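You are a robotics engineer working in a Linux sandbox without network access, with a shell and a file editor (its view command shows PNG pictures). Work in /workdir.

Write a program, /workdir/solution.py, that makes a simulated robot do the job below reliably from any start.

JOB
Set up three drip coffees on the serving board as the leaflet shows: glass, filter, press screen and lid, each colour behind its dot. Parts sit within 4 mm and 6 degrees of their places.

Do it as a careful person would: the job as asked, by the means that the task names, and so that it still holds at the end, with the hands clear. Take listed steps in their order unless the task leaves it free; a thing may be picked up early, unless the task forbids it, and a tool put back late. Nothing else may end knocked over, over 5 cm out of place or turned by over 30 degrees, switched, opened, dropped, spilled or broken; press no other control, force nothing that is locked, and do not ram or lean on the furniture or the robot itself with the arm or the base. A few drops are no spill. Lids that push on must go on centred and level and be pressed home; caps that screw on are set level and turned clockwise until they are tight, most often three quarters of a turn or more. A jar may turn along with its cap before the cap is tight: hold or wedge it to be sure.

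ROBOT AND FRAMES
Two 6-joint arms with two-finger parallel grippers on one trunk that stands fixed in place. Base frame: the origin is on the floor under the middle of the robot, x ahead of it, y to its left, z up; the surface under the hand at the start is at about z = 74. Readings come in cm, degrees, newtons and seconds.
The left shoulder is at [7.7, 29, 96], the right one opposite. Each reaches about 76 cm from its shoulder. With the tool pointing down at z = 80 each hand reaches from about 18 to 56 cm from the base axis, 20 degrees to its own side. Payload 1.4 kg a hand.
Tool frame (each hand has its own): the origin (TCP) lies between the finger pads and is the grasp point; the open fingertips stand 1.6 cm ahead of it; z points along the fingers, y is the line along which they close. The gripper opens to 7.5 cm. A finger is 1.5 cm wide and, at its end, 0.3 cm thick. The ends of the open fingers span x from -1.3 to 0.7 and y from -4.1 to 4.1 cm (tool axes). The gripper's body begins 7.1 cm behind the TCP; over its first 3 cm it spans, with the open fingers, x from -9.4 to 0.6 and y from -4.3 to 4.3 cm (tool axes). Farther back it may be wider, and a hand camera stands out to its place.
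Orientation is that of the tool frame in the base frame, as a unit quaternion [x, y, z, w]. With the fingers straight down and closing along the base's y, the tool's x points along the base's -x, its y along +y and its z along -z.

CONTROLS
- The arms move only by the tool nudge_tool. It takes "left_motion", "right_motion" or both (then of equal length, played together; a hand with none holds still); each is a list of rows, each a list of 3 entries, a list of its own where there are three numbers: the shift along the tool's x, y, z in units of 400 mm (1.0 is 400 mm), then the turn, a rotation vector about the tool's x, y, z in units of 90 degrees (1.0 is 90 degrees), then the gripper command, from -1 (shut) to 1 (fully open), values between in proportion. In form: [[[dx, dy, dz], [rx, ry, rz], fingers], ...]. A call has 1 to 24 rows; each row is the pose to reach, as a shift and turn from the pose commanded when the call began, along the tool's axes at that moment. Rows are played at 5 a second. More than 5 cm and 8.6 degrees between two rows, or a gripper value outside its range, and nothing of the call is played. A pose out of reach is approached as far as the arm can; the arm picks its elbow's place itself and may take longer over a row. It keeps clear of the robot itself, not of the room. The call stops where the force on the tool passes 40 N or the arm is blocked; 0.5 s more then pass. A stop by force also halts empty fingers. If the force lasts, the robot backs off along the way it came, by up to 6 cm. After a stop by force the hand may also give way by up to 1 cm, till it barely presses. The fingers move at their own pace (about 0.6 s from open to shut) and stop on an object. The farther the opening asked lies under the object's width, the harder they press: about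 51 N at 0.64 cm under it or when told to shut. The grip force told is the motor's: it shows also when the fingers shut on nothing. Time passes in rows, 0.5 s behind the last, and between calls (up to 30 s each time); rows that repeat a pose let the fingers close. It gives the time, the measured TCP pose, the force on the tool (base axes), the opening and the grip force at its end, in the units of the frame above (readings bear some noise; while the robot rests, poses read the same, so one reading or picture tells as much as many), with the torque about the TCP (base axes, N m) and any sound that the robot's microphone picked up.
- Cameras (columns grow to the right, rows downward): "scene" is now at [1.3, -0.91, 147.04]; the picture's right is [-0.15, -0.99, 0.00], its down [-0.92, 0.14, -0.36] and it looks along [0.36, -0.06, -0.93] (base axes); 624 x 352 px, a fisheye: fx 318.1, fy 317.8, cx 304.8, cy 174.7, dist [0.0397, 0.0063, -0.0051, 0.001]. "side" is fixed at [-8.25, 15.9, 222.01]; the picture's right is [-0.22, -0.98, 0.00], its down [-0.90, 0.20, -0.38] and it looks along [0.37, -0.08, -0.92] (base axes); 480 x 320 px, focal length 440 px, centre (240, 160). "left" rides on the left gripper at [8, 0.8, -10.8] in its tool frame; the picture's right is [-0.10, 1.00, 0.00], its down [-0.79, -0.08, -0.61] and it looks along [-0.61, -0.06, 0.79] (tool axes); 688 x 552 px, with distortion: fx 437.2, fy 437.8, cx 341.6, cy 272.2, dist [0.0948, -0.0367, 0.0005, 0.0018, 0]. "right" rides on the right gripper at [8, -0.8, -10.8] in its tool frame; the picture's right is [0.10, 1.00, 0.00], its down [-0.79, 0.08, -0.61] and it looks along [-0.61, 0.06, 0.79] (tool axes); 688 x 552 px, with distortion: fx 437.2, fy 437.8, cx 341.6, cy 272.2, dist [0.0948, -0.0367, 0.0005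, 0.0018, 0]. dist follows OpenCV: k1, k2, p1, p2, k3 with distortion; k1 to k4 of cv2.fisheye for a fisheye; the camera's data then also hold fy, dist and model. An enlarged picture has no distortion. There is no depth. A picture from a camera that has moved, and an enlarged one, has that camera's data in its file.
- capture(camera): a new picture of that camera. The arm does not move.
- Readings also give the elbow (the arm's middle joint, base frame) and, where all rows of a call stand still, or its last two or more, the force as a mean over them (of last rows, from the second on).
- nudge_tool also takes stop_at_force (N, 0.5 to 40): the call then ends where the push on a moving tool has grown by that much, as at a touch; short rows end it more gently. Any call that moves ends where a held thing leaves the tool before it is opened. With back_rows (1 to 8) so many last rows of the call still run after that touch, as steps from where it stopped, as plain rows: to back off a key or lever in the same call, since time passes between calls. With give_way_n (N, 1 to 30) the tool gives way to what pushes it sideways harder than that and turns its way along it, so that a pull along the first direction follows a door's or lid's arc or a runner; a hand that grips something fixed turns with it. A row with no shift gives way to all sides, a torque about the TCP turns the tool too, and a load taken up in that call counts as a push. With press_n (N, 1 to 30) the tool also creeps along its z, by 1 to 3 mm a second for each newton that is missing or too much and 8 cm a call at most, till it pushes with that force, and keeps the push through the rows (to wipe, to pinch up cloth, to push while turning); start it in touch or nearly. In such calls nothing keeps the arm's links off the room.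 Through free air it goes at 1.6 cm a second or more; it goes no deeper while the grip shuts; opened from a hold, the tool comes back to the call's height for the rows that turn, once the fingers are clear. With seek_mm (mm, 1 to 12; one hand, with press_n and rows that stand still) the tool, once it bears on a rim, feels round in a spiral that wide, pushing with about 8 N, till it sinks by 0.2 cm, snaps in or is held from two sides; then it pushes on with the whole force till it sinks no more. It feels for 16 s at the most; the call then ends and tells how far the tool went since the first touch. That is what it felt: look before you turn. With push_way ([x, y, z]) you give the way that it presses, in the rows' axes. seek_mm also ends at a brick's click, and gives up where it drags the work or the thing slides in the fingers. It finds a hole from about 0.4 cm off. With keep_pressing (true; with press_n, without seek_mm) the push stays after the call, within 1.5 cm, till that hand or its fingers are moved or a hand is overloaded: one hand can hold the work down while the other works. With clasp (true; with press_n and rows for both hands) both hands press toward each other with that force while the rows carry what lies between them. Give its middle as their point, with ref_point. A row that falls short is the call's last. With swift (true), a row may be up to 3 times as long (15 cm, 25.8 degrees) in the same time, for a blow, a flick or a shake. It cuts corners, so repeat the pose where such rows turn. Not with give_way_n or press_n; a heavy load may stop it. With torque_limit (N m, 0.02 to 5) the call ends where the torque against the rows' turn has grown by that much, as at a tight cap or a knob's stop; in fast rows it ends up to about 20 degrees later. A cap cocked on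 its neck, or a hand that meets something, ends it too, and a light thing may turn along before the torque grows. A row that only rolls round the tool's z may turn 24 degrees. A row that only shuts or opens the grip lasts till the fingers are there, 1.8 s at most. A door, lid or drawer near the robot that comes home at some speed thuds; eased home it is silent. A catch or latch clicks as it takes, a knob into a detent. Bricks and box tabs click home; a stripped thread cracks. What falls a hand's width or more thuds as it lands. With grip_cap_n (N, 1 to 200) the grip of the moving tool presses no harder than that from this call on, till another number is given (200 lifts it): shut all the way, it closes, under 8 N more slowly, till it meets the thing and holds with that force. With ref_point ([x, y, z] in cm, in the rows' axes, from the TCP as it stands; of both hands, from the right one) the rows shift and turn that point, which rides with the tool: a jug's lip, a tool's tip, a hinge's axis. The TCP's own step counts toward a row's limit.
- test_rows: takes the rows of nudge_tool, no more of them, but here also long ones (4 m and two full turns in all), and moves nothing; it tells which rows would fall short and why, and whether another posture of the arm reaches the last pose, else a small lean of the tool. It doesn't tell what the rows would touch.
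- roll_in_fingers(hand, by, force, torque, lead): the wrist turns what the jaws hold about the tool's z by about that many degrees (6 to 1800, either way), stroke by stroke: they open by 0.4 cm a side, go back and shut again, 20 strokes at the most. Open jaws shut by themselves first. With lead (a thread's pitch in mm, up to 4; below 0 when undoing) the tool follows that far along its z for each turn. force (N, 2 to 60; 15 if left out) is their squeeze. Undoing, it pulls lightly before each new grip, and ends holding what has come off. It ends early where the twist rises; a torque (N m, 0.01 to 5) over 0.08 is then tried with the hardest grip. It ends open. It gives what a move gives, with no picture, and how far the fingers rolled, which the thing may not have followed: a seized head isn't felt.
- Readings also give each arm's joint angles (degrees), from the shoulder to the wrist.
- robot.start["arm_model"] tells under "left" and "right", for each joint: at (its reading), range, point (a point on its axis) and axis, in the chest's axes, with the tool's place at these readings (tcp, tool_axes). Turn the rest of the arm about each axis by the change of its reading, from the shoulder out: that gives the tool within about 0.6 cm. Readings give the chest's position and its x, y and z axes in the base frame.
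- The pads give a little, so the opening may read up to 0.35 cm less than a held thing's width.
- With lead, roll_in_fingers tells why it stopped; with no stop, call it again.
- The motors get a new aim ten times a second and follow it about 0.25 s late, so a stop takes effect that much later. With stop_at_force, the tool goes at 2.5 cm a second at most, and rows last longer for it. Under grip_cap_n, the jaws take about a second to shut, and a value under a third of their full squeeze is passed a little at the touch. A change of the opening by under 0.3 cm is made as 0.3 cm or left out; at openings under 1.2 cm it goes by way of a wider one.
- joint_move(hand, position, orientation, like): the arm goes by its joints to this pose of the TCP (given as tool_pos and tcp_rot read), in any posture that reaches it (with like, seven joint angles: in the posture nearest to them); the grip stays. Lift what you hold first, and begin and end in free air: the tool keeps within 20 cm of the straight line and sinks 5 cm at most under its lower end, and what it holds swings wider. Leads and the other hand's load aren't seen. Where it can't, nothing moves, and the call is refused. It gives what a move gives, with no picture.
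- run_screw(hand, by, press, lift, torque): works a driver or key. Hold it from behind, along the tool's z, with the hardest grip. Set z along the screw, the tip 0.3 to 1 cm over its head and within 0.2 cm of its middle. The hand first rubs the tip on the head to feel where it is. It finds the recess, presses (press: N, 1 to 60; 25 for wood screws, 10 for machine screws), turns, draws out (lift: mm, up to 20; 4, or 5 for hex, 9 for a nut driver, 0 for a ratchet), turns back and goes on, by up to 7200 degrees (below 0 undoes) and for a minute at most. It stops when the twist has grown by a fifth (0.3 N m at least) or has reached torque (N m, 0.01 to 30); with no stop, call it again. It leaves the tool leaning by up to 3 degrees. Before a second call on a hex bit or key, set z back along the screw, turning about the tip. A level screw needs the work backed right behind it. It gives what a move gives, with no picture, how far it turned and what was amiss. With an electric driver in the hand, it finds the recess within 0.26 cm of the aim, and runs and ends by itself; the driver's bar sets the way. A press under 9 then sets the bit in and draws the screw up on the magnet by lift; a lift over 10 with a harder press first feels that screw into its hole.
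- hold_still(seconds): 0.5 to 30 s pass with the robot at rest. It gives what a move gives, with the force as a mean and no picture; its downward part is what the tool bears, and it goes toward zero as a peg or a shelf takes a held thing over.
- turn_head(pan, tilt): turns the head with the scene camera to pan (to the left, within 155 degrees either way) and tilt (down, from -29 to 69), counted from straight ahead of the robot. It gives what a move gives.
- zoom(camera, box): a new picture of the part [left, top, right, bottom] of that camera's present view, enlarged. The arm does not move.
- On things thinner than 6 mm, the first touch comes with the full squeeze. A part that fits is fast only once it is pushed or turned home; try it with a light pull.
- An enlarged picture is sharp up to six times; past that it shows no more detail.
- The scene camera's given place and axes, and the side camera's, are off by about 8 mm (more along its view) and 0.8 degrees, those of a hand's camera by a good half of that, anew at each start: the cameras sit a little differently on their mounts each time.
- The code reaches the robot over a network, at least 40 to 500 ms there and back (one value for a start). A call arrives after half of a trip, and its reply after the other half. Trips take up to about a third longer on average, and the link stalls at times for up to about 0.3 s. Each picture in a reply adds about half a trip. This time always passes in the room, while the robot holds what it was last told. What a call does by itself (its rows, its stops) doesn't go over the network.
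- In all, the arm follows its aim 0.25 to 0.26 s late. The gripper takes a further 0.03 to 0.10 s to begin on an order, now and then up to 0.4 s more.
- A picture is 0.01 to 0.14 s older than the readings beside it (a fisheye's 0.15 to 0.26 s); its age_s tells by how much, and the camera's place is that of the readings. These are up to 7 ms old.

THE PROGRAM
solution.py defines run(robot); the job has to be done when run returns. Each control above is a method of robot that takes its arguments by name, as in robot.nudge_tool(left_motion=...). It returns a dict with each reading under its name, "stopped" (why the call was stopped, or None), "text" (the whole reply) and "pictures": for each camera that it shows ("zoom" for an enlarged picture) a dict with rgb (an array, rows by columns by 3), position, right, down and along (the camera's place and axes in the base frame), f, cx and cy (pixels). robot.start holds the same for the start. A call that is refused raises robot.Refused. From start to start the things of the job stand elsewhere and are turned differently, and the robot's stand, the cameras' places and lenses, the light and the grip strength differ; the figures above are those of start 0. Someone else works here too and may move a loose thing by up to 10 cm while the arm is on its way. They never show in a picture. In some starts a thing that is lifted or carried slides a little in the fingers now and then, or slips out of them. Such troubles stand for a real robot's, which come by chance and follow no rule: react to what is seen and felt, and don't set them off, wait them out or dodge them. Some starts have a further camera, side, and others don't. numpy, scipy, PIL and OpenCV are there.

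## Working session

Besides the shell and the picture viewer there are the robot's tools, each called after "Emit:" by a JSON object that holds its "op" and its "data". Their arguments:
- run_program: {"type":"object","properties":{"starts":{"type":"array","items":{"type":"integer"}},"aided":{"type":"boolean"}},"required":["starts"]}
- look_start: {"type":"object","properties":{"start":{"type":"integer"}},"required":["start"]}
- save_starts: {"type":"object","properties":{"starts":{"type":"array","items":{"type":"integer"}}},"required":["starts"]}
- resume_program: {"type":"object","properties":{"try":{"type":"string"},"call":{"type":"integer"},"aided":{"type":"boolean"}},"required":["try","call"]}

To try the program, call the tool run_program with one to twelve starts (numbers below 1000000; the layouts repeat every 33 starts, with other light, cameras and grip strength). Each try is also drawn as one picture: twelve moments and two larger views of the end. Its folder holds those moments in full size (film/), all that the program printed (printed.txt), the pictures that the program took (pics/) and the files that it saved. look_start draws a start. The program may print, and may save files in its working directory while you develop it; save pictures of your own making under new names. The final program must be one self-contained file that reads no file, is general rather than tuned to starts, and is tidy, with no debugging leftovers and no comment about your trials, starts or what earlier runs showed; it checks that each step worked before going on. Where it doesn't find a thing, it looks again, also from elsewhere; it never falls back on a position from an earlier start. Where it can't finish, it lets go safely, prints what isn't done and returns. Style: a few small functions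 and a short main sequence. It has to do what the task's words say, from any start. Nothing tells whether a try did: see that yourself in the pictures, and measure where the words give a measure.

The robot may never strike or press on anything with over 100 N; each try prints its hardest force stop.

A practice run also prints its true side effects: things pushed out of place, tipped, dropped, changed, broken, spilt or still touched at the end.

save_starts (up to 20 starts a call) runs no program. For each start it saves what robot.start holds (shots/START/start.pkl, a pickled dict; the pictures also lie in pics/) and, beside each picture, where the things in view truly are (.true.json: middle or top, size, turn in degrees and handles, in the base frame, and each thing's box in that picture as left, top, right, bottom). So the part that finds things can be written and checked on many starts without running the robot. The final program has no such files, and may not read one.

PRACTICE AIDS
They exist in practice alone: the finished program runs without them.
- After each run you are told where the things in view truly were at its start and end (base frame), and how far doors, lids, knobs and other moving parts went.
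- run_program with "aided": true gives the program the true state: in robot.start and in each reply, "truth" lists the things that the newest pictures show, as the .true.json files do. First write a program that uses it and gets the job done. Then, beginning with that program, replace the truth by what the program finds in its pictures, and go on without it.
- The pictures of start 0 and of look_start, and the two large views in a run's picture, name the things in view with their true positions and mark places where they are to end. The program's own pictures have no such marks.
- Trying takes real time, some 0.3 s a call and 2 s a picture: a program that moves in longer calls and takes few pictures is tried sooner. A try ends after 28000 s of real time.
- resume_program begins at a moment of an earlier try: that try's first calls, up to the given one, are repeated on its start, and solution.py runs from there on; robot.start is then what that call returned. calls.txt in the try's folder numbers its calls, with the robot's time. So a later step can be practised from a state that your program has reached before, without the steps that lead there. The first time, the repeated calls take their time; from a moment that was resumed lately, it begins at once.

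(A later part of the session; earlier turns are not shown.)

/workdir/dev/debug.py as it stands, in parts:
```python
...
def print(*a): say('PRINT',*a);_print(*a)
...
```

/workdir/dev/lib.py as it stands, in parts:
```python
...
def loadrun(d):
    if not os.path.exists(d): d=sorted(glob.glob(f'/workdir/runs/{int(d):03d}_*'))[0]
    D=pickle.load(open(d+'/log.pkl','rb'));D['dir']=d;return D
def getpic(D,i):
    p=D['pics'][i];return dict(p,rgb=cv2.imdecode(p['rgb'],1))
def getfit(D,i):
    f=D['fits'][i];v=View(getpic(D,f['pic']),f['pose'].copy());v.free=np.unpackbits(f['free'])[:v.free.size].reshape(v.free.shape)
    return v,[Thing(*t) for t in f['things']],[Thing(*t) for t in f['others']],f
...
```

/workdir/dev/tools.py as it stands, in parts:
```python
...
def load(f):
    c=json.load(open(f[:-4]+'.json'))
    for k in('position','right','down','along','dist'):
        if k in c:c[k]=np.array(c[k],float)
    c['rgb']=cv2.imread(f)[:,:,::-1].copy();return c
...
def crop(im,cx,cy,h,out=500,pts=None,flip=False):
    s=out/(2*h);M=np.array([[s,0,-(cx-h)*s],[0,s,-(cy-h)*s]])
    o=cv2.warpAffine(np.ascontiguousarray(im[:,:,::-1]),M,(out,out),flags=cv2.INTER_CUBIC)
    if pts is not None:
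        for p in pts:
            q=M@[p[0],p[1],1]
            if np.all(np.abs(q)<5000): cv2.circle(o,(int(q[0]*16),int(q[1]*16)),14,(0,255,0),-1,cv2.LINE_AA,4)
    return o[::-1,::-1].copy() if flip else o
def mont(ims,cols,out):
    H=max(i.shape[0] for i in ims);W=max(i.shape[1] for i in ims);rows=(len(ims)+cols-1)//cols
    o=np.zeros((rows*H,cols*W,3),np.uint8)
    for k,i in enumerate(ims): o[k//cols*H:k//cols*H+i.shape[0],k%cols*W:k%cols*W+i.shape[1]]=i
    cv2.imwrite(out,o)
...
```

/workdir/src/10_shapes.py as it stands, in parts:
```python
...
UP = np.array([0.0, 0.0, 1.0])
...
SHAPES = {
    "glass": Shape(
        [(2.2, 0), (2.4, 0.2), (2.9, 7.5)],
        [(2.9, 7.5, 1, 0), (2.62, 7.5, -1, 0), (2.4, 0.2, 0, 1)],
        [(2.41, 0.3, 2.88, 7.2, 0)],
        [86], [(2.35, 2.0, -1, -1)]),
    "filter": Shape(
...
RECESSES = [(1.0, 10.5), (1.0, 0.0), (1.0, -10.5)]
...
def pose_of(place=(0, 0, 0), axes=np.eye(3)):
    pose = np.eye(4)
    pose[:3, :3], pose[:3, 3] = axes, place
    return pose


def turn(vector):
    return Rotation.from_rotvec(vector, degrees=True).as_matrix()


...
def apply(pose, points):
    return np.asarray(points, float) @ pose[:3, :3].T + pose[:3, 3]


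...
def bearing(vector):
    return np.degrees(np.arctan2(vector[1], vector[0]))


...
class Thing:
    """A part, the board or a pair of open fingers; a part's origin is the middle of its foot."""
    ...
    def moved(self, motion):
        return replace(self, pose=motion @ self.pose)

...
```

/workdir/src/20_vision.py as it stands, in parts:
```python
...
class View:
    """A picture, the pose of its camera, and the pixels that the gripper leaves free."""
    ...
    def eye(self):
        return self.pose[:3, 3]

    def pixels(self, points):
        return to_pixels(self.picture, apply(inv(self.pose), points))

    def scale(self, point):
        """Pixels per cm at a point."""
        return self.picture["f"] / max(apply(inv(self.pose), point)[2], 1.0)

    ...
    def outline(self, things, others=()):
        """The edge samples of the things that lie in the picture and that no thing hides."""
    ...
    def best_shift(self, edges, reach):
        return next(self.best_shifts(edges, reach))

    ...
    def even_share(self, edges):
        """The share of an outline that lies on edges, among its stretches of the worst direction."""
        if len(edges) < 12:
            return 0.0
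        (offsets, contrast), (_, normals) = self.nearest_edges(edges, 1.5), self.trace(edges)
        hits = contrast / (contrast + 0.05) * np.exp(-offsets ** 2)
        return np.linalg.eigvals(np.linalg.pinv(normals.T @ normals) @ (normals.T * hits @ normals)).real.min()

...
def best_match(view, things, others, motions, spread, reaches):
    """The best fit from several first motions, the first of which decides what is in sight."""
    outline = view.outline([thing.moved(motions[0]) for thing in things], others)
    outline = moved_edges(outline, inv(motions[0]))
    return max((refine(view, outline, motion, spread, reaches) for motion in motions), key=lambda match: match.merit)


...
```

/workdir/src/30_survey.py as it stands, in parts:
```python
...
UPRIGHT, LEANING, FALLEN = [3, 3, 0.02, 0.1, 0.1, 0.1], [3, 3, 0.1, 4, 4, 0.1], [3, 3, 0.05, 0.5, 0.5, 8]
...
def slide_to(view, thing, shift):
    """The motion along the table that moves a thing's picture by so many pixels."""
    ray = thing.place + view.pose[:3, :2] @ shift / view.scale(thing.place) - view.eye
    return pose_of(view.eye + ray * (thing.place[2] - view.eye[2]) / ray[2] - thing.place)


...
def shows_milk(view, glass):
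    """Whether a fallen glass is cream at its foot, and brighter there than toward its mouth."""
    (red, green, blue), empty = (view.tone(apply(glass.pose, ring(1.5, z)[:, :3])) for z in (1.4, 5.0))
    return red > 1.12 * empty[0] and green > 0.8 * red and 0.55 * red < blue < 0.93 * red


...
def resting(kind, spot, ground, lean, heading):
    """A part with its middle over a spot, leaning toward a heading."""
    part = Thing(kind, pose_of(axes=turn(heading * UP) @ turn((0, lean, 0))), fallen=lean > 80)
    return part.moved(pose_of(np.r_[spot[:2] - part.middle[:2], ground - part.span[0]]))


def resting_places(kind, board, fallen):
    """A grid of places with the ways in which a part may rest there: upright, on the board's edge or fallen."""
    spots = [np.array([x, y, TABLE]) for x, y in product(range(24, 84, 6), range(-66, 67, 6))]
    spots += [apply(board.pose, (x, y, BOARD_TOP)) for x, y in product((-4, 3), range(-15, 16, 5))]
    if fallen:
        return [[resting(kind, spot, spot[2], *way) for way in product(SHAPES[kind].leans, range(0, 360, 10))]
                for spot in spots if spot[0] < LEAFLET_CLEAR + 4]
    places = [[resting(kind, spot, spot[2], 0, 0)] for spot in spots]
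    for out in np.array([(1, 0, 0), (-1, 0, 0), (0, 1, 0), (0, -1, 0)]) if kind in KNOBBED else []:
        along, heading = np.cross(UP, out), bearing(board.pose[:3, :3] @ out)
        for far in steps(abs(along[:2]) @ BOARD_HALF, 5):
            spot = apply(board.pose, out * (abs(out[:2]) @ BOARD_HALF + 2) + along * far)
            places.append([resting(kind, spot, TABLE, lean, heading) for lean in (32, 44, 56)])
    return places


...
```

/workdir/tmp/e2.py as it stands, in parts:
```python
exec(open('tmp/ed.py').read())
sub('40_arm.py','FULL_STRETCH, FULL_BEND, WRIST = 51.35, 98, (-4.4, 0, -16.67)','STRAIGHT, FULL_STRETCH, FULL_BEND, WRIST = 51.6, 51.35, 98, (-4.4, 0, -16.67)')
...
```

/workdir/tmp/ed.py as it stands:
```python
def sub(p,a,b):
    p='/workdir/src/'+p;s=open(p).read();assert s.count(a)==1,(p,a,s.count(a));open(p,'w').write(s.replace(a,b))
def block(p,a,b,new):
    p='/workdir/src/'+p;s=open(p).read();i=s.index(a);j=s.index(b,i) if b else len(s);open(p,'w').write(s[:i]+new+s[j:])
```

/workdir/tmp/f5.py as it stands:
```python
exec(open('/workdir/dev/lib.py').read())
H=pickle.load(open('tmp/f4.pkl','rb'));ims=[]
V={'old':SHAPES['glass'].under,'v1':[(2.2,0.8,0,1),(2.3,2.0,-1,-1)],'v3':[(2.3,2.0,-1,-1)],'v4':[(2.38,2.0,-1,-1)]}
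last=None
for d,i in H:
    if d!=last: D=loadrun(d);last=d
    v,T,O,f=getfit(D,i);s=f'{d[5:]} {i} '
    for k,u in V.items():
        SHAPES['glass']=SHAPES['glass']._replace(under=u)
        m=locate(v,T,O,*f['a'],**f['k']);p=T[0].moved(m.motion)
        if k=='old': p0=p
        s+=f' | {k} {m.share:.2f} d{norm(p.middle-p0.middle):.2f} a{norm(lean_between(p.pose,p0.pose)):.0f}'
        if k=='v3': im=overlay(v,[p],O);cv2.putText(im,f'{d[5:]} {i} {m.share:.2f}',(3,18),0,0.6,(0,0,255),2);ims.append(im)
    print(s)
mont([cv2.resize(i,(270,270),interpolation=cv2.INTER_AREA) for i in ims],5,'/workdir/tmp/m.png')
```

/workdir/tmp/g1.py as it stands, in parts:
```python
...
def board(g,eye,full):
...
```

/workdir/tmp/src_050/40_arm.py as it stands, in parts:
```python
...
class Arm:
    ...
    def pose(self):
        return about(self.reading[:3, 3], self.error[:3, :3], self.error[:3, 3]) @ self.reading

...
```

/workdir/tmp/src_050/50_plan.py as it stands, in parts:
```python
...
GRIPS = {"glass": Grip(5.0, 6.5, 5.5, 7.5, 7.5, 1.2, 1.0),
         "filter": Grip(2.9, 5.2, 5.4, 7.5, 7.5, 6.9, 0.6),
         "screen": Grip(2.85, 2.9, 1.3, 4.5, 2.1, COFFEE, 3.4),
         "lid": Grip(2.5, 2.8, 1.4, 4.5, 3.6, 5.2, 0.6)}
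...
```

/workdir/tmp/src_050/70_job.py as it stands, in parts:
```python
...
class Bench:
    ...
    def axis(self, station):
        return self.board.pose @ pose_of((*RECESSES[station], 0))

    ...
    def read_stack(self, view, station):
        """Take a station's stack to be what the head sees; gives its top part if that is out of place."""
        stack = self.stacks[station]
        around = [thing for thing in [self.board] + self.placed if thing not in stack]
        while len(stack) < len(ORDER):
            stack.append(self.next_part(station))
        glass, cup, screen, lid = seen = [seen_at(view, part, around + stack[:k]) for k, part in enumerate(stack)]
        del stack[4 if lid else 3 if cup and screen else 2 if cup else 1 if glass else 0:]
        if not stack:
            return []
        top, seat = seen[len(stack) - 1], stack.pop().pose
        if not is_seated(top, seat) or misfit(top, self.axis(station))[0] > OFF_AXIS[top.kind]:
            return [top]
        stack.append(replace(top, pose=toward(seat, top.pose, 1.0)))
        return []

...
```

View /workdir/tmp/m.png

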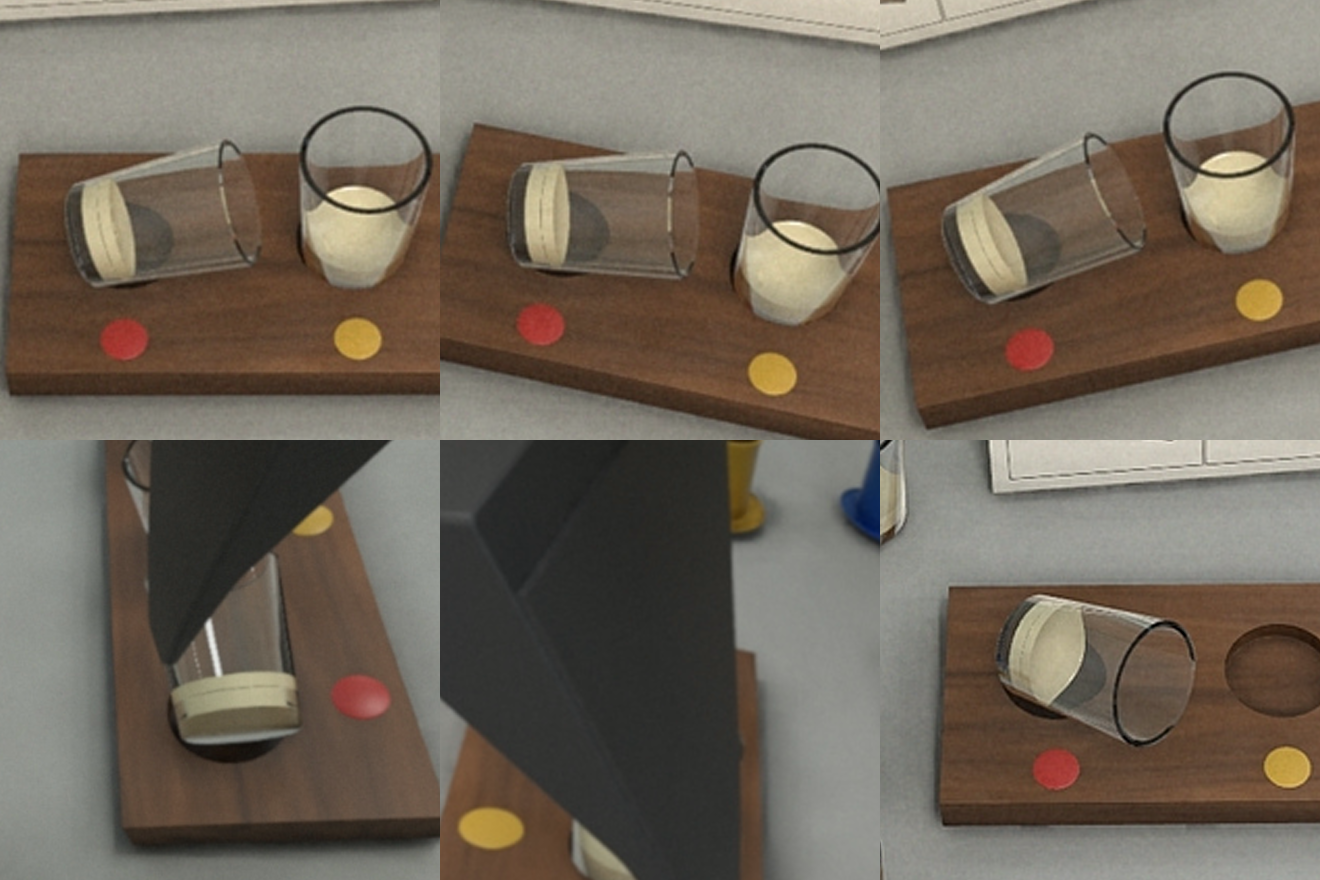

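```bash
cd /workdir; python3 - <<'E'
exec(open('/workdir/dev/lib.py').read())
ims=[]
def test(v,board,known,st,tag):
    best=[]
    for lean in (62,66,70,74,78,82,86):
        C=[]
        for h in range(0,360,10):
            spot=apply(board.pose,(*RECESSES[st],1.2))+1.8*np.array([np.cos(np.radians(h)),np.sin(np.radians(h)),0])
            part=resting('glass',spot,spot[2],lean,h);part.fallen=True
            sc,shift=v.best_shift(v.outline([part],known)[::2],1.2*v.scale(part.place));C.append((sc,shift,part))
        R=[]
        for sc,shift,part in sorted(C,key=lambda c:-c[0])[:4]:
            m=best_match(v,[part],known,[slide_to(v,part,shift+n) for n in((0,0),(0,3),(0,-3))],FALLEN,(3,2,1.5,1.5));p=part.moved(m.motion)
            R.append((v.even_share(v.outline([p],known)),m.share,p))
        e,s,p=max(R,key=lambda r:r[0]);best.append((e,s,p))
        print(tag,lean,'%.2f %.2f'%(e,s),'head %.0f'%bearing(p.pose[:3,2]),(p.middle-apply(board.pose,(*RECESSES[st],0))).round(2),shows_milk(v,p))
    p=max(best,key=lambda r:r[0])[2]
    ims.append(crop(v.picture['rgb'],*v.pixels(p.middle),6*v.scale(p.middle),330,v.pixels(v.outline([p],known)[:,:3])[::2],False))
D=loadrun('runs/054_start146')
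for pic in (3,14,26):
    i=[k for k,f in enumerate(D['fits']) if f['pic']==pic and f['who']=='seen_at'][0]
    v,T,O,f=getfit(D,i);test(v,O[0],O,0,f'146.{pic}')
D=loadrun('runs/051_start9');S=pickle.load(open('runs/051_start9/set.pkl','rb'))
v=View(getpic(D,S[0]['pics'][0]),S[0]['poses'][0]);b=Thing('board',S[0]['board']);test(v,b,[b],0,'9')
mont(ims,4,'/workdir/tmp/m.png')
E
```

```text
146.3 62 0.27 0.26 head -82 [-1.42 -2.37  4.98] True
146.3 66 0.29 0.38 head -91 [-0.61 -1.81  4.85] True
146.3 70 0.32 0.34 head -87 [-0.56 -1.86  4.66] True
146.3 74 0.38 0.45 head -86 [-0.39 -1.62  4.47] True
146.3 78 0.27 0.34 head -76 [ 0.13 -1.96  4.28] True
146.3 82 0.29 0.36 head -74 [ 0.15 -1.87  4.07] True
146.3 86 0.31 0.47 head -78 [ 0.1  -1.88  3.84] True
146.14 62 0.24 0.29 head -83 [-1.38 -2.31  4.99] True
146.14 66 0.27 0.37 head -94 [-0.64 -1.75  4.84] True
146.14 70 0.32 0.43 head -89 [-0.46 -1.83  4.66] True
146.14 74 0.37 0.44 head -86 [-0.38 -1.62  4.48] True
146.14 78 0.31 0.27 head -77 [-0.25 -2.06  4.3 ] True
146.14 82 0.37 0.39 head -75 [ 0.15 -1.87  4.07] True
146.14 86 0.37 0.46 head -79 [ 0.12 -1.92  3.84] True
146.26 62 0.26 0.30 head -83 [-1.36 -2.37  4.98] True
146.26 66 0.28 0.38 head -91 [-0.57 -1.91  4.84] True
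146.26 70 0.34 0.44 head -89 [-0.48 -1.85  4.66] True
146.26 74 0.40 0.46 head -86 [-0.4  -1.63  4.47] True
146.26 78 0.27 0.30 head -63 [ 0.52 -1.41  4.29] True
146.26 82 0.31 0.24 head 87 [-0.07  1.07  4.07] True
146.26 86 0.28 0.42 head -77 [ 0.13 -1.95  3.84] True
9 62 0.48 0.50 head -130 [-1.53 -2.1   5.02] True
9 66 0.46 0.58 head -127 [-1.3  -1.8   4.83] True
9 70 0.61 0.66 head -125 [-1.09 -1.57  4.63] True
9 74 0.39 0.52 head -123 [-0.87 -1.35  4.44] True
9 78 0.31 0.41 head -119 [-0.84 -1.58  4.25] True
9 82 0.28 0.29 head 70 [-0.44  0.51  4.07] False
9 86 0.29 0.35 head 85 [0.13 1.34 3.84] True
```

View /workdir/tmp/m.png

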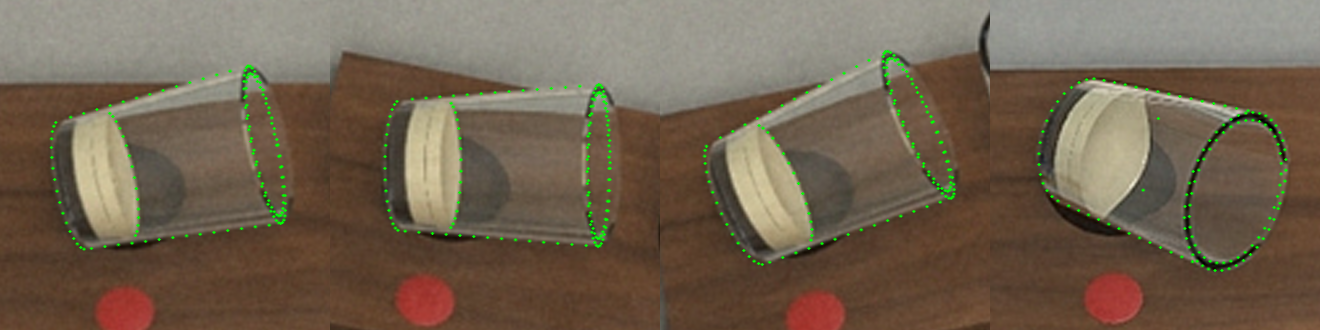

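```bash
cd /workdir; python3 - <<'E'
exec(open('tmp/ed.py').read())
sub('30_survey.py',"fallen=lean > 80)","fallen=lean > 65)")
sub('30_survey.py','''def resting_places(''','''def tipped_glasses(view, axis, others):
    """A glass that lies with its foot in the recess at this axis and its wall on the edge, if there is one."""
    glass = resting("glass", np.array([1.85, 0]), GRIPS["glass"].seat, 70.5, 0)
    ways = [glass.moved(axis @ pose_of(axes=turn(heading * UP))) for heading in range(0, 360, 5)]
    fits = [(best_match(view, [way], others, [np.eye(4)], [0.15, 0.15, 0.02, 0.5, 0.5, 2], (3, 2, 1.5)), way)
            for way in ways if shows_milk(view, way)]
    return [way.moved(match.motion) for match, way in sorted(fits, key=lambda fit: -fit[0].merit)[:1]
            if match.share > 0.36]


def resting_places(''')
sub('70_job.py','''        if not stack:
            return []
''','''        if not stack:
            return tipped_glasses(view, self.axis(station), around)
''')
E
./build.sh
cat > tmp/g1.py <<'E'
exec(open('/workdir/dev/lib.py').read())
from multiprocessing import Pool
def score(view,axis,others):
    glass = resting("glass", np.array([1.85, 0]), GRIPS["glass"].seat, 70.5, 0)
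    ways = [glass.moved(axis @ pose_of(axes=turn(heading * UP))) for heading in range(0, 360, 5)]
    fits = [(best_match(view, [way], others, [np.eye(4)], [0.15, 0.15, 0.02, 0.5, 0.5, 2], (3, 2, 1.5)), way) for way in ways if shows_milk(view, way)]
    if not fits: return 0,0,0
    m,w=max(fits,key=lambda f:f[0].merit);return round(m.share,2),len(fits),round(bearing(w.moved(m.motion).pose[:3,2]))
def one(d):
    D=loadrun(d);out=[]
    for i,f in enumerate(D['fits']):
        if f['who']=='seen_at' and f['things'][0][0]=='glass' and f['a'][2]==0:
            up=f['match'][1]
            if up>0.38 and i>60 and '054' not in d: continue
            v,T,O,_=getfit(D,i);b=O[0];st=int(np.argmin([norm(apply(b.pose,(*r,0))-T[0].place) for r in RECESSES]))
            out.append((d[5:],i,st,round(up,2),*score(v,b.pose@pose_of((*RECESSES[st],0)),O)))
    return out
ds=[d for p in('054','051','046','047','050') for d in sorted(glob.glob(f'runs/{p}_*')) if os.path.exists(d+'/log.pkl')]
with Pool(2) as P: O=[o for r in P.map(one,ds,1) for o in r]
E_=[o for o in O if o[3]<=0.38];U=[o for o in O if o[3]>0.38]
print(len(E_),'empty',sum(o[5]>0 for o in E_),'with milk');print(*sorted(E_,key=lambda o:-o[4])[:20],sep='\n')
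print(len(U),'upright');print(*sorted(U,key=lambda o:-o[4])[:4],sep='\n')
E
time OMP_NUM_THREADS=1 python3 tmp/g1.py
```

```text
525 empty 255 with milk
('054_start146', 99, 0, np.float64(0.16), np.float64(0.45), 72, -89)
('054_start146', 68, 0, np.float64(0.15), np.float64(0.42), 72, -89)
('054_start146', 195, 0, np.float64(0.15), np.float64(0.41), 72, -89)
('047_start126', 216, 2, np.float64(0.22), np.float64(0.35), 21, -17)
('050_start135', 150, 2, np.float64(0.25), np.float64(0.35), 5, -10)
('046_start110', 147, 1, np.float64(0.26), np.float64(0.34), 3, 3)
('050_start136', 242, 1, np.float64(0.32), np.float64(0.34), 1, 4)
('054_start146', 131, 0, np.float64(0.17), np.float64(0.33), 72, -90)
('046_start117', 273, 0, np.float64(0.28), np.float64(0.33), 22, 9)
('046_start119', 150, 2, np.float64(0.29), np.float64(0.33), 4, -11)
('047_start126', 341, 2, np.float64(0.26), np.float64(0.33), 20, -15)
('047_start128', 128, 0, np.float64(0.31), np.float64(0.33), 9, 10)
('047_start128', 144, 2, np.float64(0.24), np.float64(0.33), 12, -15)
('047_start128', 200, 0, np.float64(0.28), np.float64(0.33), 11, 10)
('047_start129', 281, 2, np.float64(0.31), np.float64(0.33), 21, -11)
('050_start141', 186, 2, np.float64(0.26), np.float64(0.33), 12, -24)
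('046_start100', 140, 1, np.float64(0.3), np.float64(0.32), 3, 4)
('046_start100', 209, 1, np.float64(0.34), np.float64(0.32), 1, 4)
('046_start117', 336, 0, np.float64(0.33), np.float64(0.32), 22, 9)
('046_start119', 212, 2, np.float64(0.29), np.float64(0.32), 4, -11)
14 upright
('054_start146', 22, 2, np.float64(0.77), np.float64(0.32), 72, -13)
('054_start146', 53, 2, np.float64(0.78), np.float64(0.31), 72, -13)
('054_start146', 147, 2, np.float64(0.77), np.float64(0.31), 72, -11)
('054_start146', 179, 2, np.float64(0.76), np.float64(0.31), 72, -11)
real	0m15.096s
user	0m28.083s
sys	0m0.931s
```

```bash
cd /workdir; python3 - <<'E'
s=open('tmp/g1.py').read()
s=s.replace("            if up>0.38 and i>60","            if max(D['fits'][i+2]['match'][1],D['fits'][i+6]['match'][1])>0.5 and '05' not in d[5:7]+'x' or len([t for t in D['fits'][i]['others'] if t[0]=='filter']): continue\n            if up>0.38 and i>60")
s=s.replace("round(m.share,2)","round(float(m.share),2)").replace("round(up,2)","round(float(up),2)").replace("[:20]","[:24]")
open('tmp/g1.py','w').write(s)
E
OMP_NUM_THREADS=1 python3 tmp/g1.py; grep SURVEY runs/051_start9/out.txt | cut -c1-200
```

```text
164 empty 7 with milk
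('054_start146', 99, 0, 0.16, 0.45, 72, -89)
('054_start146', 68, 0, 0.15, 0.42, 72, -89)
('054_start146', 195, 0, 0.15, 0.41, 72, -89)
('054_start146', 131, 0, 0.17, 0.33, 72, -90)
('054_start146', 37, 0, 0.16, 0.29, 72, -97)
('054_start146', 163, 0, 0.17, 0.29, 72, -90)
('054_start146', 6, 0, 0.14, 0.28, 72, -98)
('051_start1', 6, 0, 0.15, 0, 0, 0)
('051_start1', 14, 1, 0.14, 0, 0, 0)
('051_start1', 22, 2, 0.13, 0, 0, 0)
('051_start12', 6, 0, 0.16, 0, 0, 0)
('051_start12', 14, 1, 0.14, 0, 0, 0)
('051_start12', 22, 2, 0.12, 0, 0, 0)
('051_start15', 6, 0, 0.14, 0, 0, 0)
('051_start15', 14, 1, 0.14, 0, 0, 0)
('051_start15', 22, 2, 0.11, 0, 0, 0)
('051_start19', 6, 0, 0.15, 0, 0, 0)
('051_start19', 14, 1, 0.18, 0, 0, 0)
('051_start19', 22, 2, 0.14, 0, 0, 0)
('051_start22', 6, 0, 0.14, 0, 0, 0)
('051_start22', 14, 1, 0.12, 0, 0, 0)
('051_start22', 22, 2, 0.11, 0, 0, 0)
('051_start27', 6, 0, 0.13, 0, 0, 0)
('051_start27', 14, 1, 0.11, 0, 0, 0)
14 upright
('054_start146', 22, 2, 0.77, 0.32, 72, -13)
('054_start146', 53, 2, 0.78, 0.31, 72, -13)
('054_start146', 147, 2, 0.77, 0.31, 72, -11)
('054_start146', 179, 2, 0.76, 0.31, 72, -11)
SURVEY [48.56 -8.47 74.  ] [0, 0, 0] [] missing [] off-table []
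```

```bash
cd /workdir; cat > tmp/g2.py <<'E'
exec(open('/workdir/dev/lib.py').read())
cases=[]
D=loadrun('runs/054_start146')
for i in (6,37,68,99,131,163,195):
    v,T,O,_=getfit(D,i);cases.append((v,O))
D=loadrun('runs/051_start9');S=pickle.load(open('runs/051_start9/set.pkl','rb'))
for s in S: cases.append((View(getpic(D,s['pics'][0]),s['poses'][0]),[Thing('board',s['board'])]))
ims=[]
for name,off,spread,reaches,step in (('a',1.85,[.15,.15,.02,.5,.5,2],(3,2,1.5),5),('b',1.85,[.4,.4,.05,.5,.5,3],(5,3,2,1.5),5),('c',1.85,[.4,.4,.05,2,2,3],(5,3,2,1.5),5),('d',1.85,FALLEN,(5,3,2,1.5),10),('e',1.7,[.4,.4,.05,.5,.5,3],(5,3,2,1.5),10)):
    out=[]
    for v,O in cases:
        axis=O[0].pose@pose_of((*RECESSES[0],0))
        glass = resting("glass", np.array([off, 0]), GRIPS["glass"].seat, 70.5, 0)
        ways = [glass.moved(axis @ pose_of(axes=turn(h * UP))) for h in range(0, 360, step)]
        m,w=max([(best_match(v, [way], O, [np.eye(4)], spread, reaches), way) for way in ways if shows_milk(v, way)],key=lambda f:f[0].merit);p=w.moved(m.motion)
        out.append('%.2f h%.0f l%.0f'%(m.share,bearing(p.pose[:3,2]),p.lean))
        if name=='b': ims.append(crop(v.picture['rgb'],*v.pixels(p.middle),6*v.scale(p.middle),260,v.pixels(v.outline([p],O)[:,:3])[::2],False))
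    print(name,' | '.join(out))
mont(ims,5,'/workdir/tmp/m.png')
E
python3 tmp/g2.py
```

```text
a 0.28 h-98 l70 | 0.29 h-97 l70 | 0.42 h-89 l70 | 0.45 h-89 l70 | 0.33 h-90 l70 | 0.29 h-90 l70 | 0.41 h-89 l70 | 0.65 h-125 l69 | 0.67 h-125 l69
b 0.41 h-88 l70 | 0.41 h-88 l70 | 0.47 h-89 l70 | 0.42 h-89 l70 | 0.43 h-88 l70 | 0.46 h-88 l70 | 0.42 h-88 l70 | 0.72 h-125 l69 | 0.68 h-125 l69
c 0.42 h-89 l69 | 0.42 h-89 l70 | 0.48 h-90 l69 | 0.44 h-90 l69 | 0.46 h-89 l69 | 0.46 h-89 l69 | 0.42 h-89 l69 | 0.74 h-125 l69 | 0.69 h-125 l69
d 0.41 h-88 l70 | 0.41 h-88 l70 | 0.47 h-89 l70 | 0.42 h-89 l70 | 0.43 h-88 l70 | 0.46 h-88 l70 | 0.42 h-88 l70 | 0.72 h-125 l69 | 0.65 h-125 l69
e 0.39 h-88 l71 | 0.37 h-88 l71 | 0.42 h-89 l70 | 0.44 h-89 l70 | 0.43 h-88 l70 | 0.46 h-88 l70 | 0.40 h-88 l70 | 0.68 h-125 l69 | 0.69 h-125 l69
```

View /workdir/tmp/m.png

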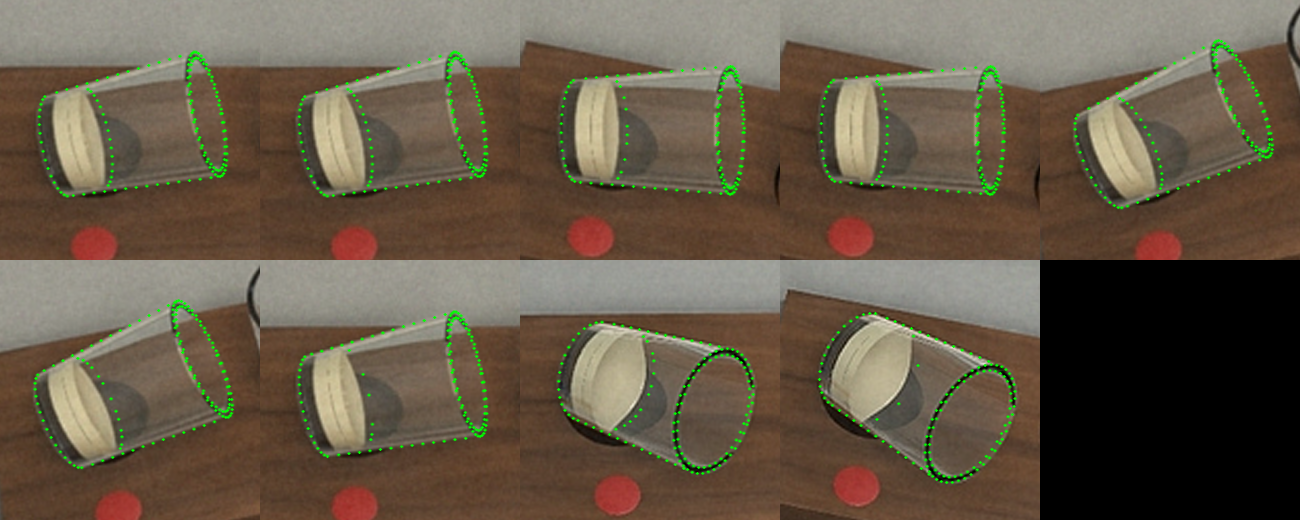

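```bash
cd /workdir; python3 - <<'E'
exec(open('tmp/ed.py').read())
block('30_survey.py','def tipped_glasses(','def resting_places(','''def tipped_glasses(view, axis, others):
    """A glass that lies with its foot in the recess at this axis and its wall on the edge, if there is one."""
    glass = resting("glass", np.array([1.85, 0]), GRIPS["glass"].seat, 70, 0)
    ways = [glass.moved(axis @ pose_of(axes=turn(heading * UP))) for heading in range(0, 360, 10)]
    fits = [(best_match(view, [way], others, [np.eye(4)], FALLEN, (5, 3, 2, 1.5)), way)
            for way in ways if shows_milk(view, way)]
    return [way.moved(match.motion) for match, way in sorted(fits, key=lambda fit: -fit[0].merit)[:1]
            if match.share > 0.3]


''')
s=open('tmp/f5.py').read()
import re
s=re.sub(r"V=\{.*\n","V={'old':[(2.35,1.99,-1,-1)],'a':[(2.35,1.9,-1,-1)],'v3':[(2.35,1.8,-1,-1)],'c':[(2.35,1.7,-1,-1)],'d':[(2.45,1.8,-1,-1)],'e':[(2.25,1.8,-1,-1)]}\n",s)
open('tmp/f5.py','w').write(s)
s=open('tmp/g2.py').read()
s=re.sub(r"for name,off,spread.*\n","for name,off,spread,reaches,step in [(n,1.85,FALLEN,(5,3,2,1.5),10) for n in ((2.35,1.99),(2.35,1.9),(2.35,1.8),(2.35,1.7),(2.45,1.8),(2.25,1.8))]:\n    SHAPES['glass']=SHAPES['glass']._replace(under=[(*name,-1,-1)])\n",s).replace("name=='b'","name==(2.35,1.8)").replace('tmp/m.png','tmp/m2.png')
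open('tmp/g2.py','w').write(s)
E
python3 tmp/f5.py | sed 's/ a[0-9]*//g' & python3 tmp/g2.py > tmp/g2.txt; wait; cat tmp/g2.txt
```

```text
040_start4 96  | old 0.60 d0.00 | 0.58 d0.01 | v3 0.57 d0.01 | c 0.57 d0.01 | d 0.58 d0.00 | e 0.58 d0.01
040_start4 137  | old 0.55 d0.00 | 0.54 d0.08 | v3 0.55 d0.08 | c 0.55 d0.08 | d 0.54 d0.08 | e 0.56 d0.08
040_start4 138  | old 0.69 d0.00 | 0.67 d0.00 | v3 0.66 d0.00 | c 0.66 d0.00 | d 0.68 d0.00 | e 0.67 d0.00
041_start6 94  | old 0.48 d0.00 | 0.42 d0.49 | v3 0.40 d1.97 | c 0.46 d2.07 | d 0.40 d1.92 | e 0.42 d2.08
041_start6 95  | old 0.52 d0.00 | 0.53 d0.00 | v3 0.52 d0.00 | c 0.51 d0.00 | d 0.51 d0.00 | e 0.52 d0.00
042_start10 95  | old 0.66 d0.00 | 0.63 d0.02 | v3 0.62 d0.03 | c 0.62 d0.03 | d 0.63 d0.00 | e 0.63 d0.03
042_start10 96  | old 0.64 d0.00 | 0.61 d0.00 | v3 0.61 d0.00 | c 0.61 d0.00 | d 0.64 d0.00 | e 0.61 d0.00
043_start11 96  | old 0.54 d0.00 | 0.55 d0.00 | v3 0.56 d0.01 | c 0.51 d0.01 | d 0.57 d0.01 | e 0.52 d0.00
043_start11 97  | old 0.53 d0.00 | 0.53 d0.05 | v3 0.48 d0.05 | c 0.48 d0.04 | d 0.58 d0.04 | e 0.50 d0.04
043_start11 138  | old 0.55 d0.00 | 0.56 d0.37 | v3 0.46 d0.45 | c 0.53 d0.71 | d 0.45 d0.44 | e 0.47 d0.44
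043_start11 139  | old 0.50 d0.00 | 0.53 d0.00 | v3 0.55 d0.03 | c 0.52 d0.34 | d 0.55 d0.02 | e 0.55 d0.03
050_start137 259  | old 0.45 d0.00 | 0.46 d0.00 | v3 0.50 d0.00 | c 0.48 d0.01 | d 0.48 d0.01 | e 0.47 d0.01
050_start137 260  | old 0.39 d0.00 | 0.39 d0.00 | v3 0.42 d0.00 | c 0.40 d0.02 | d 0.40 d0.00 | e 0.38 d0.02
(2.35, 1.99) 0.41 h-88 l70 | 0.41 h-88 l70 | 0.42 h-89 l70 | 0.42 h-89 l70 | 0.43 h-88 l70 | 0.43 h-88 l70 | 0.41 h-88 l70 | 0.64 h-125 l69 | 0.64 h-125 l69
(2.35, 1.9) 0.43 h-87 l71 | 0.42 h-87 l71 | 0.42 h-88 l71 | 0.42 h-87 l71 | 0.46 h-87 l71 | 0.46 h-87 l72 | 0.43 h-87 l71 | 0.64 h-125 l69 | 0.64 h-125 l69
(2.35, 1.8) 0.47 h-87 l71 | 0.48 h-87 l71 | 0.49 h-87 l71 | 0.48 h-87 l71 | 0.49 h-87 l71 | 0.48 h-87 l71 | 0.48 h-87 l71 | 0.61 h-124 l70 | 0.62 h-124 l70
(2.35, 1.7) 0.49 h-88 l71 | 0.49 h-88 l71 | 0.50 h-88 l71 | 0.49 h-88 l71 | 0.49 h-88 l71 | 0.49 h-88 l71 | 0.49 h-88 l71 | 0.66 h-124 l70 | 0.66 h-124 l70
(2.45, 1.8) 0.47 h-87 l71 | 0.47 h-87 l71 | 0.48 h-87 l72 | 0.47 h-87 l71 | 0.49 h-87 l71 | 0.48 h-87 l71 | 0.47 h-87 l71 | 0.64 h-125 l69 | 0.64 h-125 l69
(2.25, 1.8) 0.48 h-87 l71 | 0.48 h-87 l71 | 0.49 h-88 l71 | 0.49 h-88 l71 | 0.49 h-87 l71 | 0.48 h-87 l71 | 0.48 h-87 l71 | 0.65 h-124 l70 | 0.66 h-124 l70
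```

```bash
cd /workdir; python3 - <<'E'
exec(open('tmp/ed.py').read())
sub('10_shapes.py',"[(2.35, 2.0, -1, -1)]","[(2.35, 1.9, -1, -1)]")
E
./build.sh; echo built
```

```text
built
```

Emit:
{"op": "resume_program", "data": {"try": "053_start146", "call": 70}}

```text
start 146: the program ran to its end; ended at 772 s after 333 calls; force stops 0; side effects: none; picture: runs/055_start146/film.png
truly, at the start (base frame, cm): coffee glass middle [31.0, 12.1, 77.8], turned -6.0 degrees; coffee filter middle [36.7, 35.7, 76.9], turned -51.0 degrees; press screen middle [41.2, -31.4, 75.6], turned -90.0 degrees; filter lid middle [45.5, -40.0, 75.4], turned -108.0 degrees; coffee glass middle [56.8, 14.7, 77.8], turned -68.0 degrees; coffee filter middle [52.1, 26.1, 76.9], turned -100.0 degrees; press screen middle [58.7, -28.6, 75.6], turned -72.0 degrees; filter lid middle [67.8, -32.8, 75.4], turned -86.0 degrees; coffee glass middle [38.7, 21.5, 77.8], turned -58.0 degrees; coffee filter middle [65.6, 31.4, 76.9], turned -94.0 degrees; press screen middle [48.7, -29.7, 75.6], turned -83.0 degrees; filter lid middle [48.7, -54.9, 75.4], turned -56.0 degrees
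truly, at the end (base frame, cm): coffee glass middle [49.9, -18.6, 79.0], turned -52.0 degrees; coffee filter middle [50.0, 2.6, 85.0], turned -95.0 degrees; press screen middle [50.1, 2.6, 86.1], turned -43.0 degrees; filter lid middle [50.0, 2.7, 88.7], turned -68.0 degrees; coffee glass middle [49.8, 2.6, 79.0], turned -1.0 degrees; coffee filter middle [49.6, -8.1, 85.0], turned -133.0 degrees; press screen middle [49.6, -8.1, 86.1], turned -50.0 degrees; filter lid middle [49.6, -8.2, 88.7], turned -52.0 degrees; coffee glass middle [49.7, -8.1, 79.0], turned -82.0 degrees; coffee filter middle [50.0, -18.6, 85.0], turned -171.0 degrees; press screen middle [49.9, -18.4, 86.1], turned -68.0 degrees; filter lid middle [49.9, -18.6, 88.7], turned -9.0 degrees
Looking again: the board is not found.
Looking again: the board is not found.
Looking again: the filter cannot be lined up.
calls 333 pics 109 cpu 113
```

```bash
cd /workdir; grep -nE "find_board|TAKE|SETDOWN|PRINT|SURVEY|EXAMINE|PUT|placed|release" runs/055_start146/out.txt | cut -c1-190 | head -70; cat runs/055_start146/printed.txt
```

```text
5:      fit2 find_board board share 0.19 m 0.14 [ 0.47 -0.07  1.83] [-0.   1.1  4.9]
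6:      fit3 find_board board share 0.48 m 0.46 [-0.47 -0.02  1.03] [1.5 0.5 0.9]
7:      fit4 find_board board share 0.48 m 0.46 [-0.33  0.2   1.03] [1.5 0.5 0.9]
8:      fit5 find_board board share 0.28 m 0.27 [ 0.12 -0.08 -0.15] [-0.1  1.7  0.9]
9:PRINT Looking again: the board is not found.
10:      fit6 find_board board share 0.16 m 0.15 [-0.44 -0.12  0.82] [-0.6 -0.5 -1.2]
11:      fit7 find_board board share 0.48 m 0.46 [-0.46 -0.02  1.02] [1.5 0.5 0.9]
12:      fit8 find_board board share 0.48 m 0.47 [-0.32 -0.2   1.02] [1.5 0.5 0.9]
13:      fit9 find_board board share 0.30 m 0.27 [-2.53  0.68  2.74] [-0.4 -1.1  0.5]
14:PRINT Looking again: the board is not found.
15:      fit10 find_board board share 0.19 m 0.18 [-0.09  0.06  0.25] [ 0.1 -1.8 -0.7]
16:      fit11 find_board board share 0.48 m 0.47 [-0.46  0.11  1.02] [1.2 0.9 0.8]
17:      fit12 find_board board share 0.48 m 0.47 [-0.35 -0.12  1.02] [1.2 0.9 0.8]
18:      fit13 find_board board share 0.28 m 0.28 [ 0.15  0.04 -0.24] [-0.8 -0.3  0.1]
43:SURVEY [49.06 -7.49 74.  ] [0, 1, 1] [array([-0.15, -0.19]), array([0.04, 0.  ])] missing [] off-table [('glass', array([49.31,  4.75, 77.41]), 70)]
57:EXAMINE glass 70 to -88 -> 70 to -89
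58:TAKE right glass  [49.35  4.75 77.41] FALLEN 70 to -89 tilt 20 head 91
70:SETDOWN [ 33.68 -13.44  74.49] lean 10 tilt 40 head -60 y -150
78:      fit51 find_board board share 0.61 m 0.61 [ 0.01 -0.03 -0.03] [ 0.  0. -0.]
79:      fit52 find_board board share 0.25 m 0.25 [ 0.16  0.48 -0.01] [-0.   0.  -0.5]
80:      fit53 find_board board share 0.63 m 0.62 [ 0.34  0.1  -0.03] [0.  0.  0.8]
81:      fit54 find_board board share 0.63 m 0.62 [ 0.31  0.1  -0.03] [0.  0.  0.8]
82:      fit55 find_board board share 0.27 m 0.26 [-0.07  0.58  0.01] [-0.  0.  2.]
107:SURVEY [49.07 -7.51 73.97] [0, 1, 1] [array([-0.15, -0.18]), array([0.04, 0.  ])] missing [] off-table []
111:TAKE right glass  [ 33.78 -13.55  73.99]  tilt 30 head 31
122:PUT [49.92  3.01 75.17] head 49
145:  at release [ 0.04 -0.04  0.14] [-0. -0. -0.] 
152:  placed [ 0.13  0.17 -0.03] [0.2 0.2 0. ]
155:      fit96 find_board board share 0.62 m 0.60 [-0.11 -0.23 -0.06] [0.  0.  0.1]
156:      fit97 find_board board share 0.17 m 0.17 [-0.4  -0.21  0.01] [-0.   0.   0.1]
157:      fit98 find_board board share 0.67 m 0.65 [ 0.6   0.16 -0.07] [0.  0.  0.9]
158:      fit99 find_board board share 0.68 m 0.65 [ 0.46 -0.16 -0.07] [ 0.   0.  -2.1]
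159:      fit100 find_board board share 0.24 m 0.23 [-0.15 -0.08 -0.01] [ 0.   0.  -0.8]
184:SURVEY [48.95 -7.74 73.93] [1, 1, 1] [array([-0.03, -0.18]), array([-0.15, -0.15]), array([0.04, 0.04])] missing [] off-table []
185:TAKE left filter yellow [51.7 25.6 74. ]  tilt 33 head -6
196:PUT [49.88 -7.8  82.03] head -41
214:  at release [-0.01 -0.07  0.13] [-0.5 -0.5  0. ] 
221:  placed [ 0.13 -0.18 -0.16] [-0.5 -1.3  0. ]
222:TAKE left filter red [36.38 34.84 74.  ]  tilt 27 head 9
233:PUT [49.77  2.71 82.03] head -32
257:PRINT Looking again: the filter cannot be lined up.
259:SETDOWN [36.38 34.84 74.  ] lean 0 tilt 27 head 9 y 99
266:      fit150 find_board board share 0.63 m 0.62 [ 0.02 -0.01 -0.04] [0. 0. 0.]
267:      fit151 find_board board share 0.22 m 0.21 [ 1.14  1.36 -0.02] [ 0.  -0.  -0.6]
268:      fit152 find_board board share 0.63 m 0.60 [ 0.37  0.16 -0.07] [ 0.  0. -2.]
269:      fit153 find_board board share 0.68 m 0.66 [ 0.45 -0.16 -0.07] [ 0.   0.  -2.1]
270:      fit154 find_board board share 0.22 m 0.21 [-0.67  0.71 -0.  ] [-0.   0.  -0.5]
295:SURVEY [48.95 -7.74 73.93] [1, 2, 1] [array([-0.03, -0.18]), array([-0.12, -0.03]), array([0.04, 0.04])] missing [] off-table []
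296:TAKE left filter red [36.3  34.92 74.  ]  tilt 27 head 9
307:PUT [49.76  2.71 82.03] head -32
328:  at release [ 0.01 -0.02 -0.02] [ 0.1 -0.2 -0. ] 
335:  placed [ 0.12 -0.05 -0.1 ] [-0.2 -0.4  0. ]
336:TAKE left filter blue [65.02 30.97 74.  ]  tilt 33 head 1
347:SETDOWN [34.  0. 74.] lean 0 tilt 33 head -47 y 43
355:      fit191 find_board board share 0.61 m 0.61 [ 0.02 -0.   -0.03] [ 0.  0. -0.]
356:      fit192 find_board board share 0.23 m 0.23 [ 1.15  1.37 -0.01] [ 0.  -0.  -0.7]
357:      fit193 find_board board share 0.61 m 0.59 [ 0.13  0.18 -0.06] [0. 0. 1.]
358:      fit194 find_board board share 0.25 m 0.24 [ 0.26  0.13 -0.  ] [-0.  -0.   2.1]
359:      fit195 find_board board share 0.23 m 0.23 [0.09 0.19 0.  ] [-0.  -0.  -0.9]
384:SURVEY [48.97 -7.74 73.9 ] [2, 2, 1] [array([-0.09, -0.15]), array([-0.12, -0.04]), array([0.04, 0.03])] missing [] off-table []
385:TAKE right filter blue [34.4 -0.2 74. ]  tilt 27 head 46
397:PUT [ 50.14 -18.23  82.  ] head 15
420:  at release [ 0.11 -0.01  0.13] [ 0.2 -0.2 -0. ] 
427:  placed [ 0.26  0.05 -0.01] [-0.8 -0.4  0. ]
429:      fit230 find_board board share 0.59 m 0.59 [ 0.01  0.01 -0.02] [0. 0. 0.]
430:      fit231 find_board board share 0.19 m 0.19 [ 1.16 -0.48 -0.  ] [-0.   0.  -0.4]
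431:      fit232 find_board board share 0.59 m 0.58 [ 0.12  0.19 -0.05] [0. 0. 1.]
432:      fit233 find_board board share 0.22 m 0.21 [-0.16  0.28  0.  ] [-0.  -0.   0.4]
433:      fit234 find_board board share 0.24 m 0.24 [ 0.26 -0.62  0.02] [ 0.  -0.  -0.9]
458:SURVEY [48.94 -7.71 73.95] [2, 2, 2] [array([-0.09, -0.18]), array([-0.13, -0.06]), array([ 0.11, -0.02])] missing [] off-table []
Looking again: the board is not found.
Looking again: the board is not found.
Looking again: the filter cannot be lined up.
calls 333 pics 109 cpu 113
```

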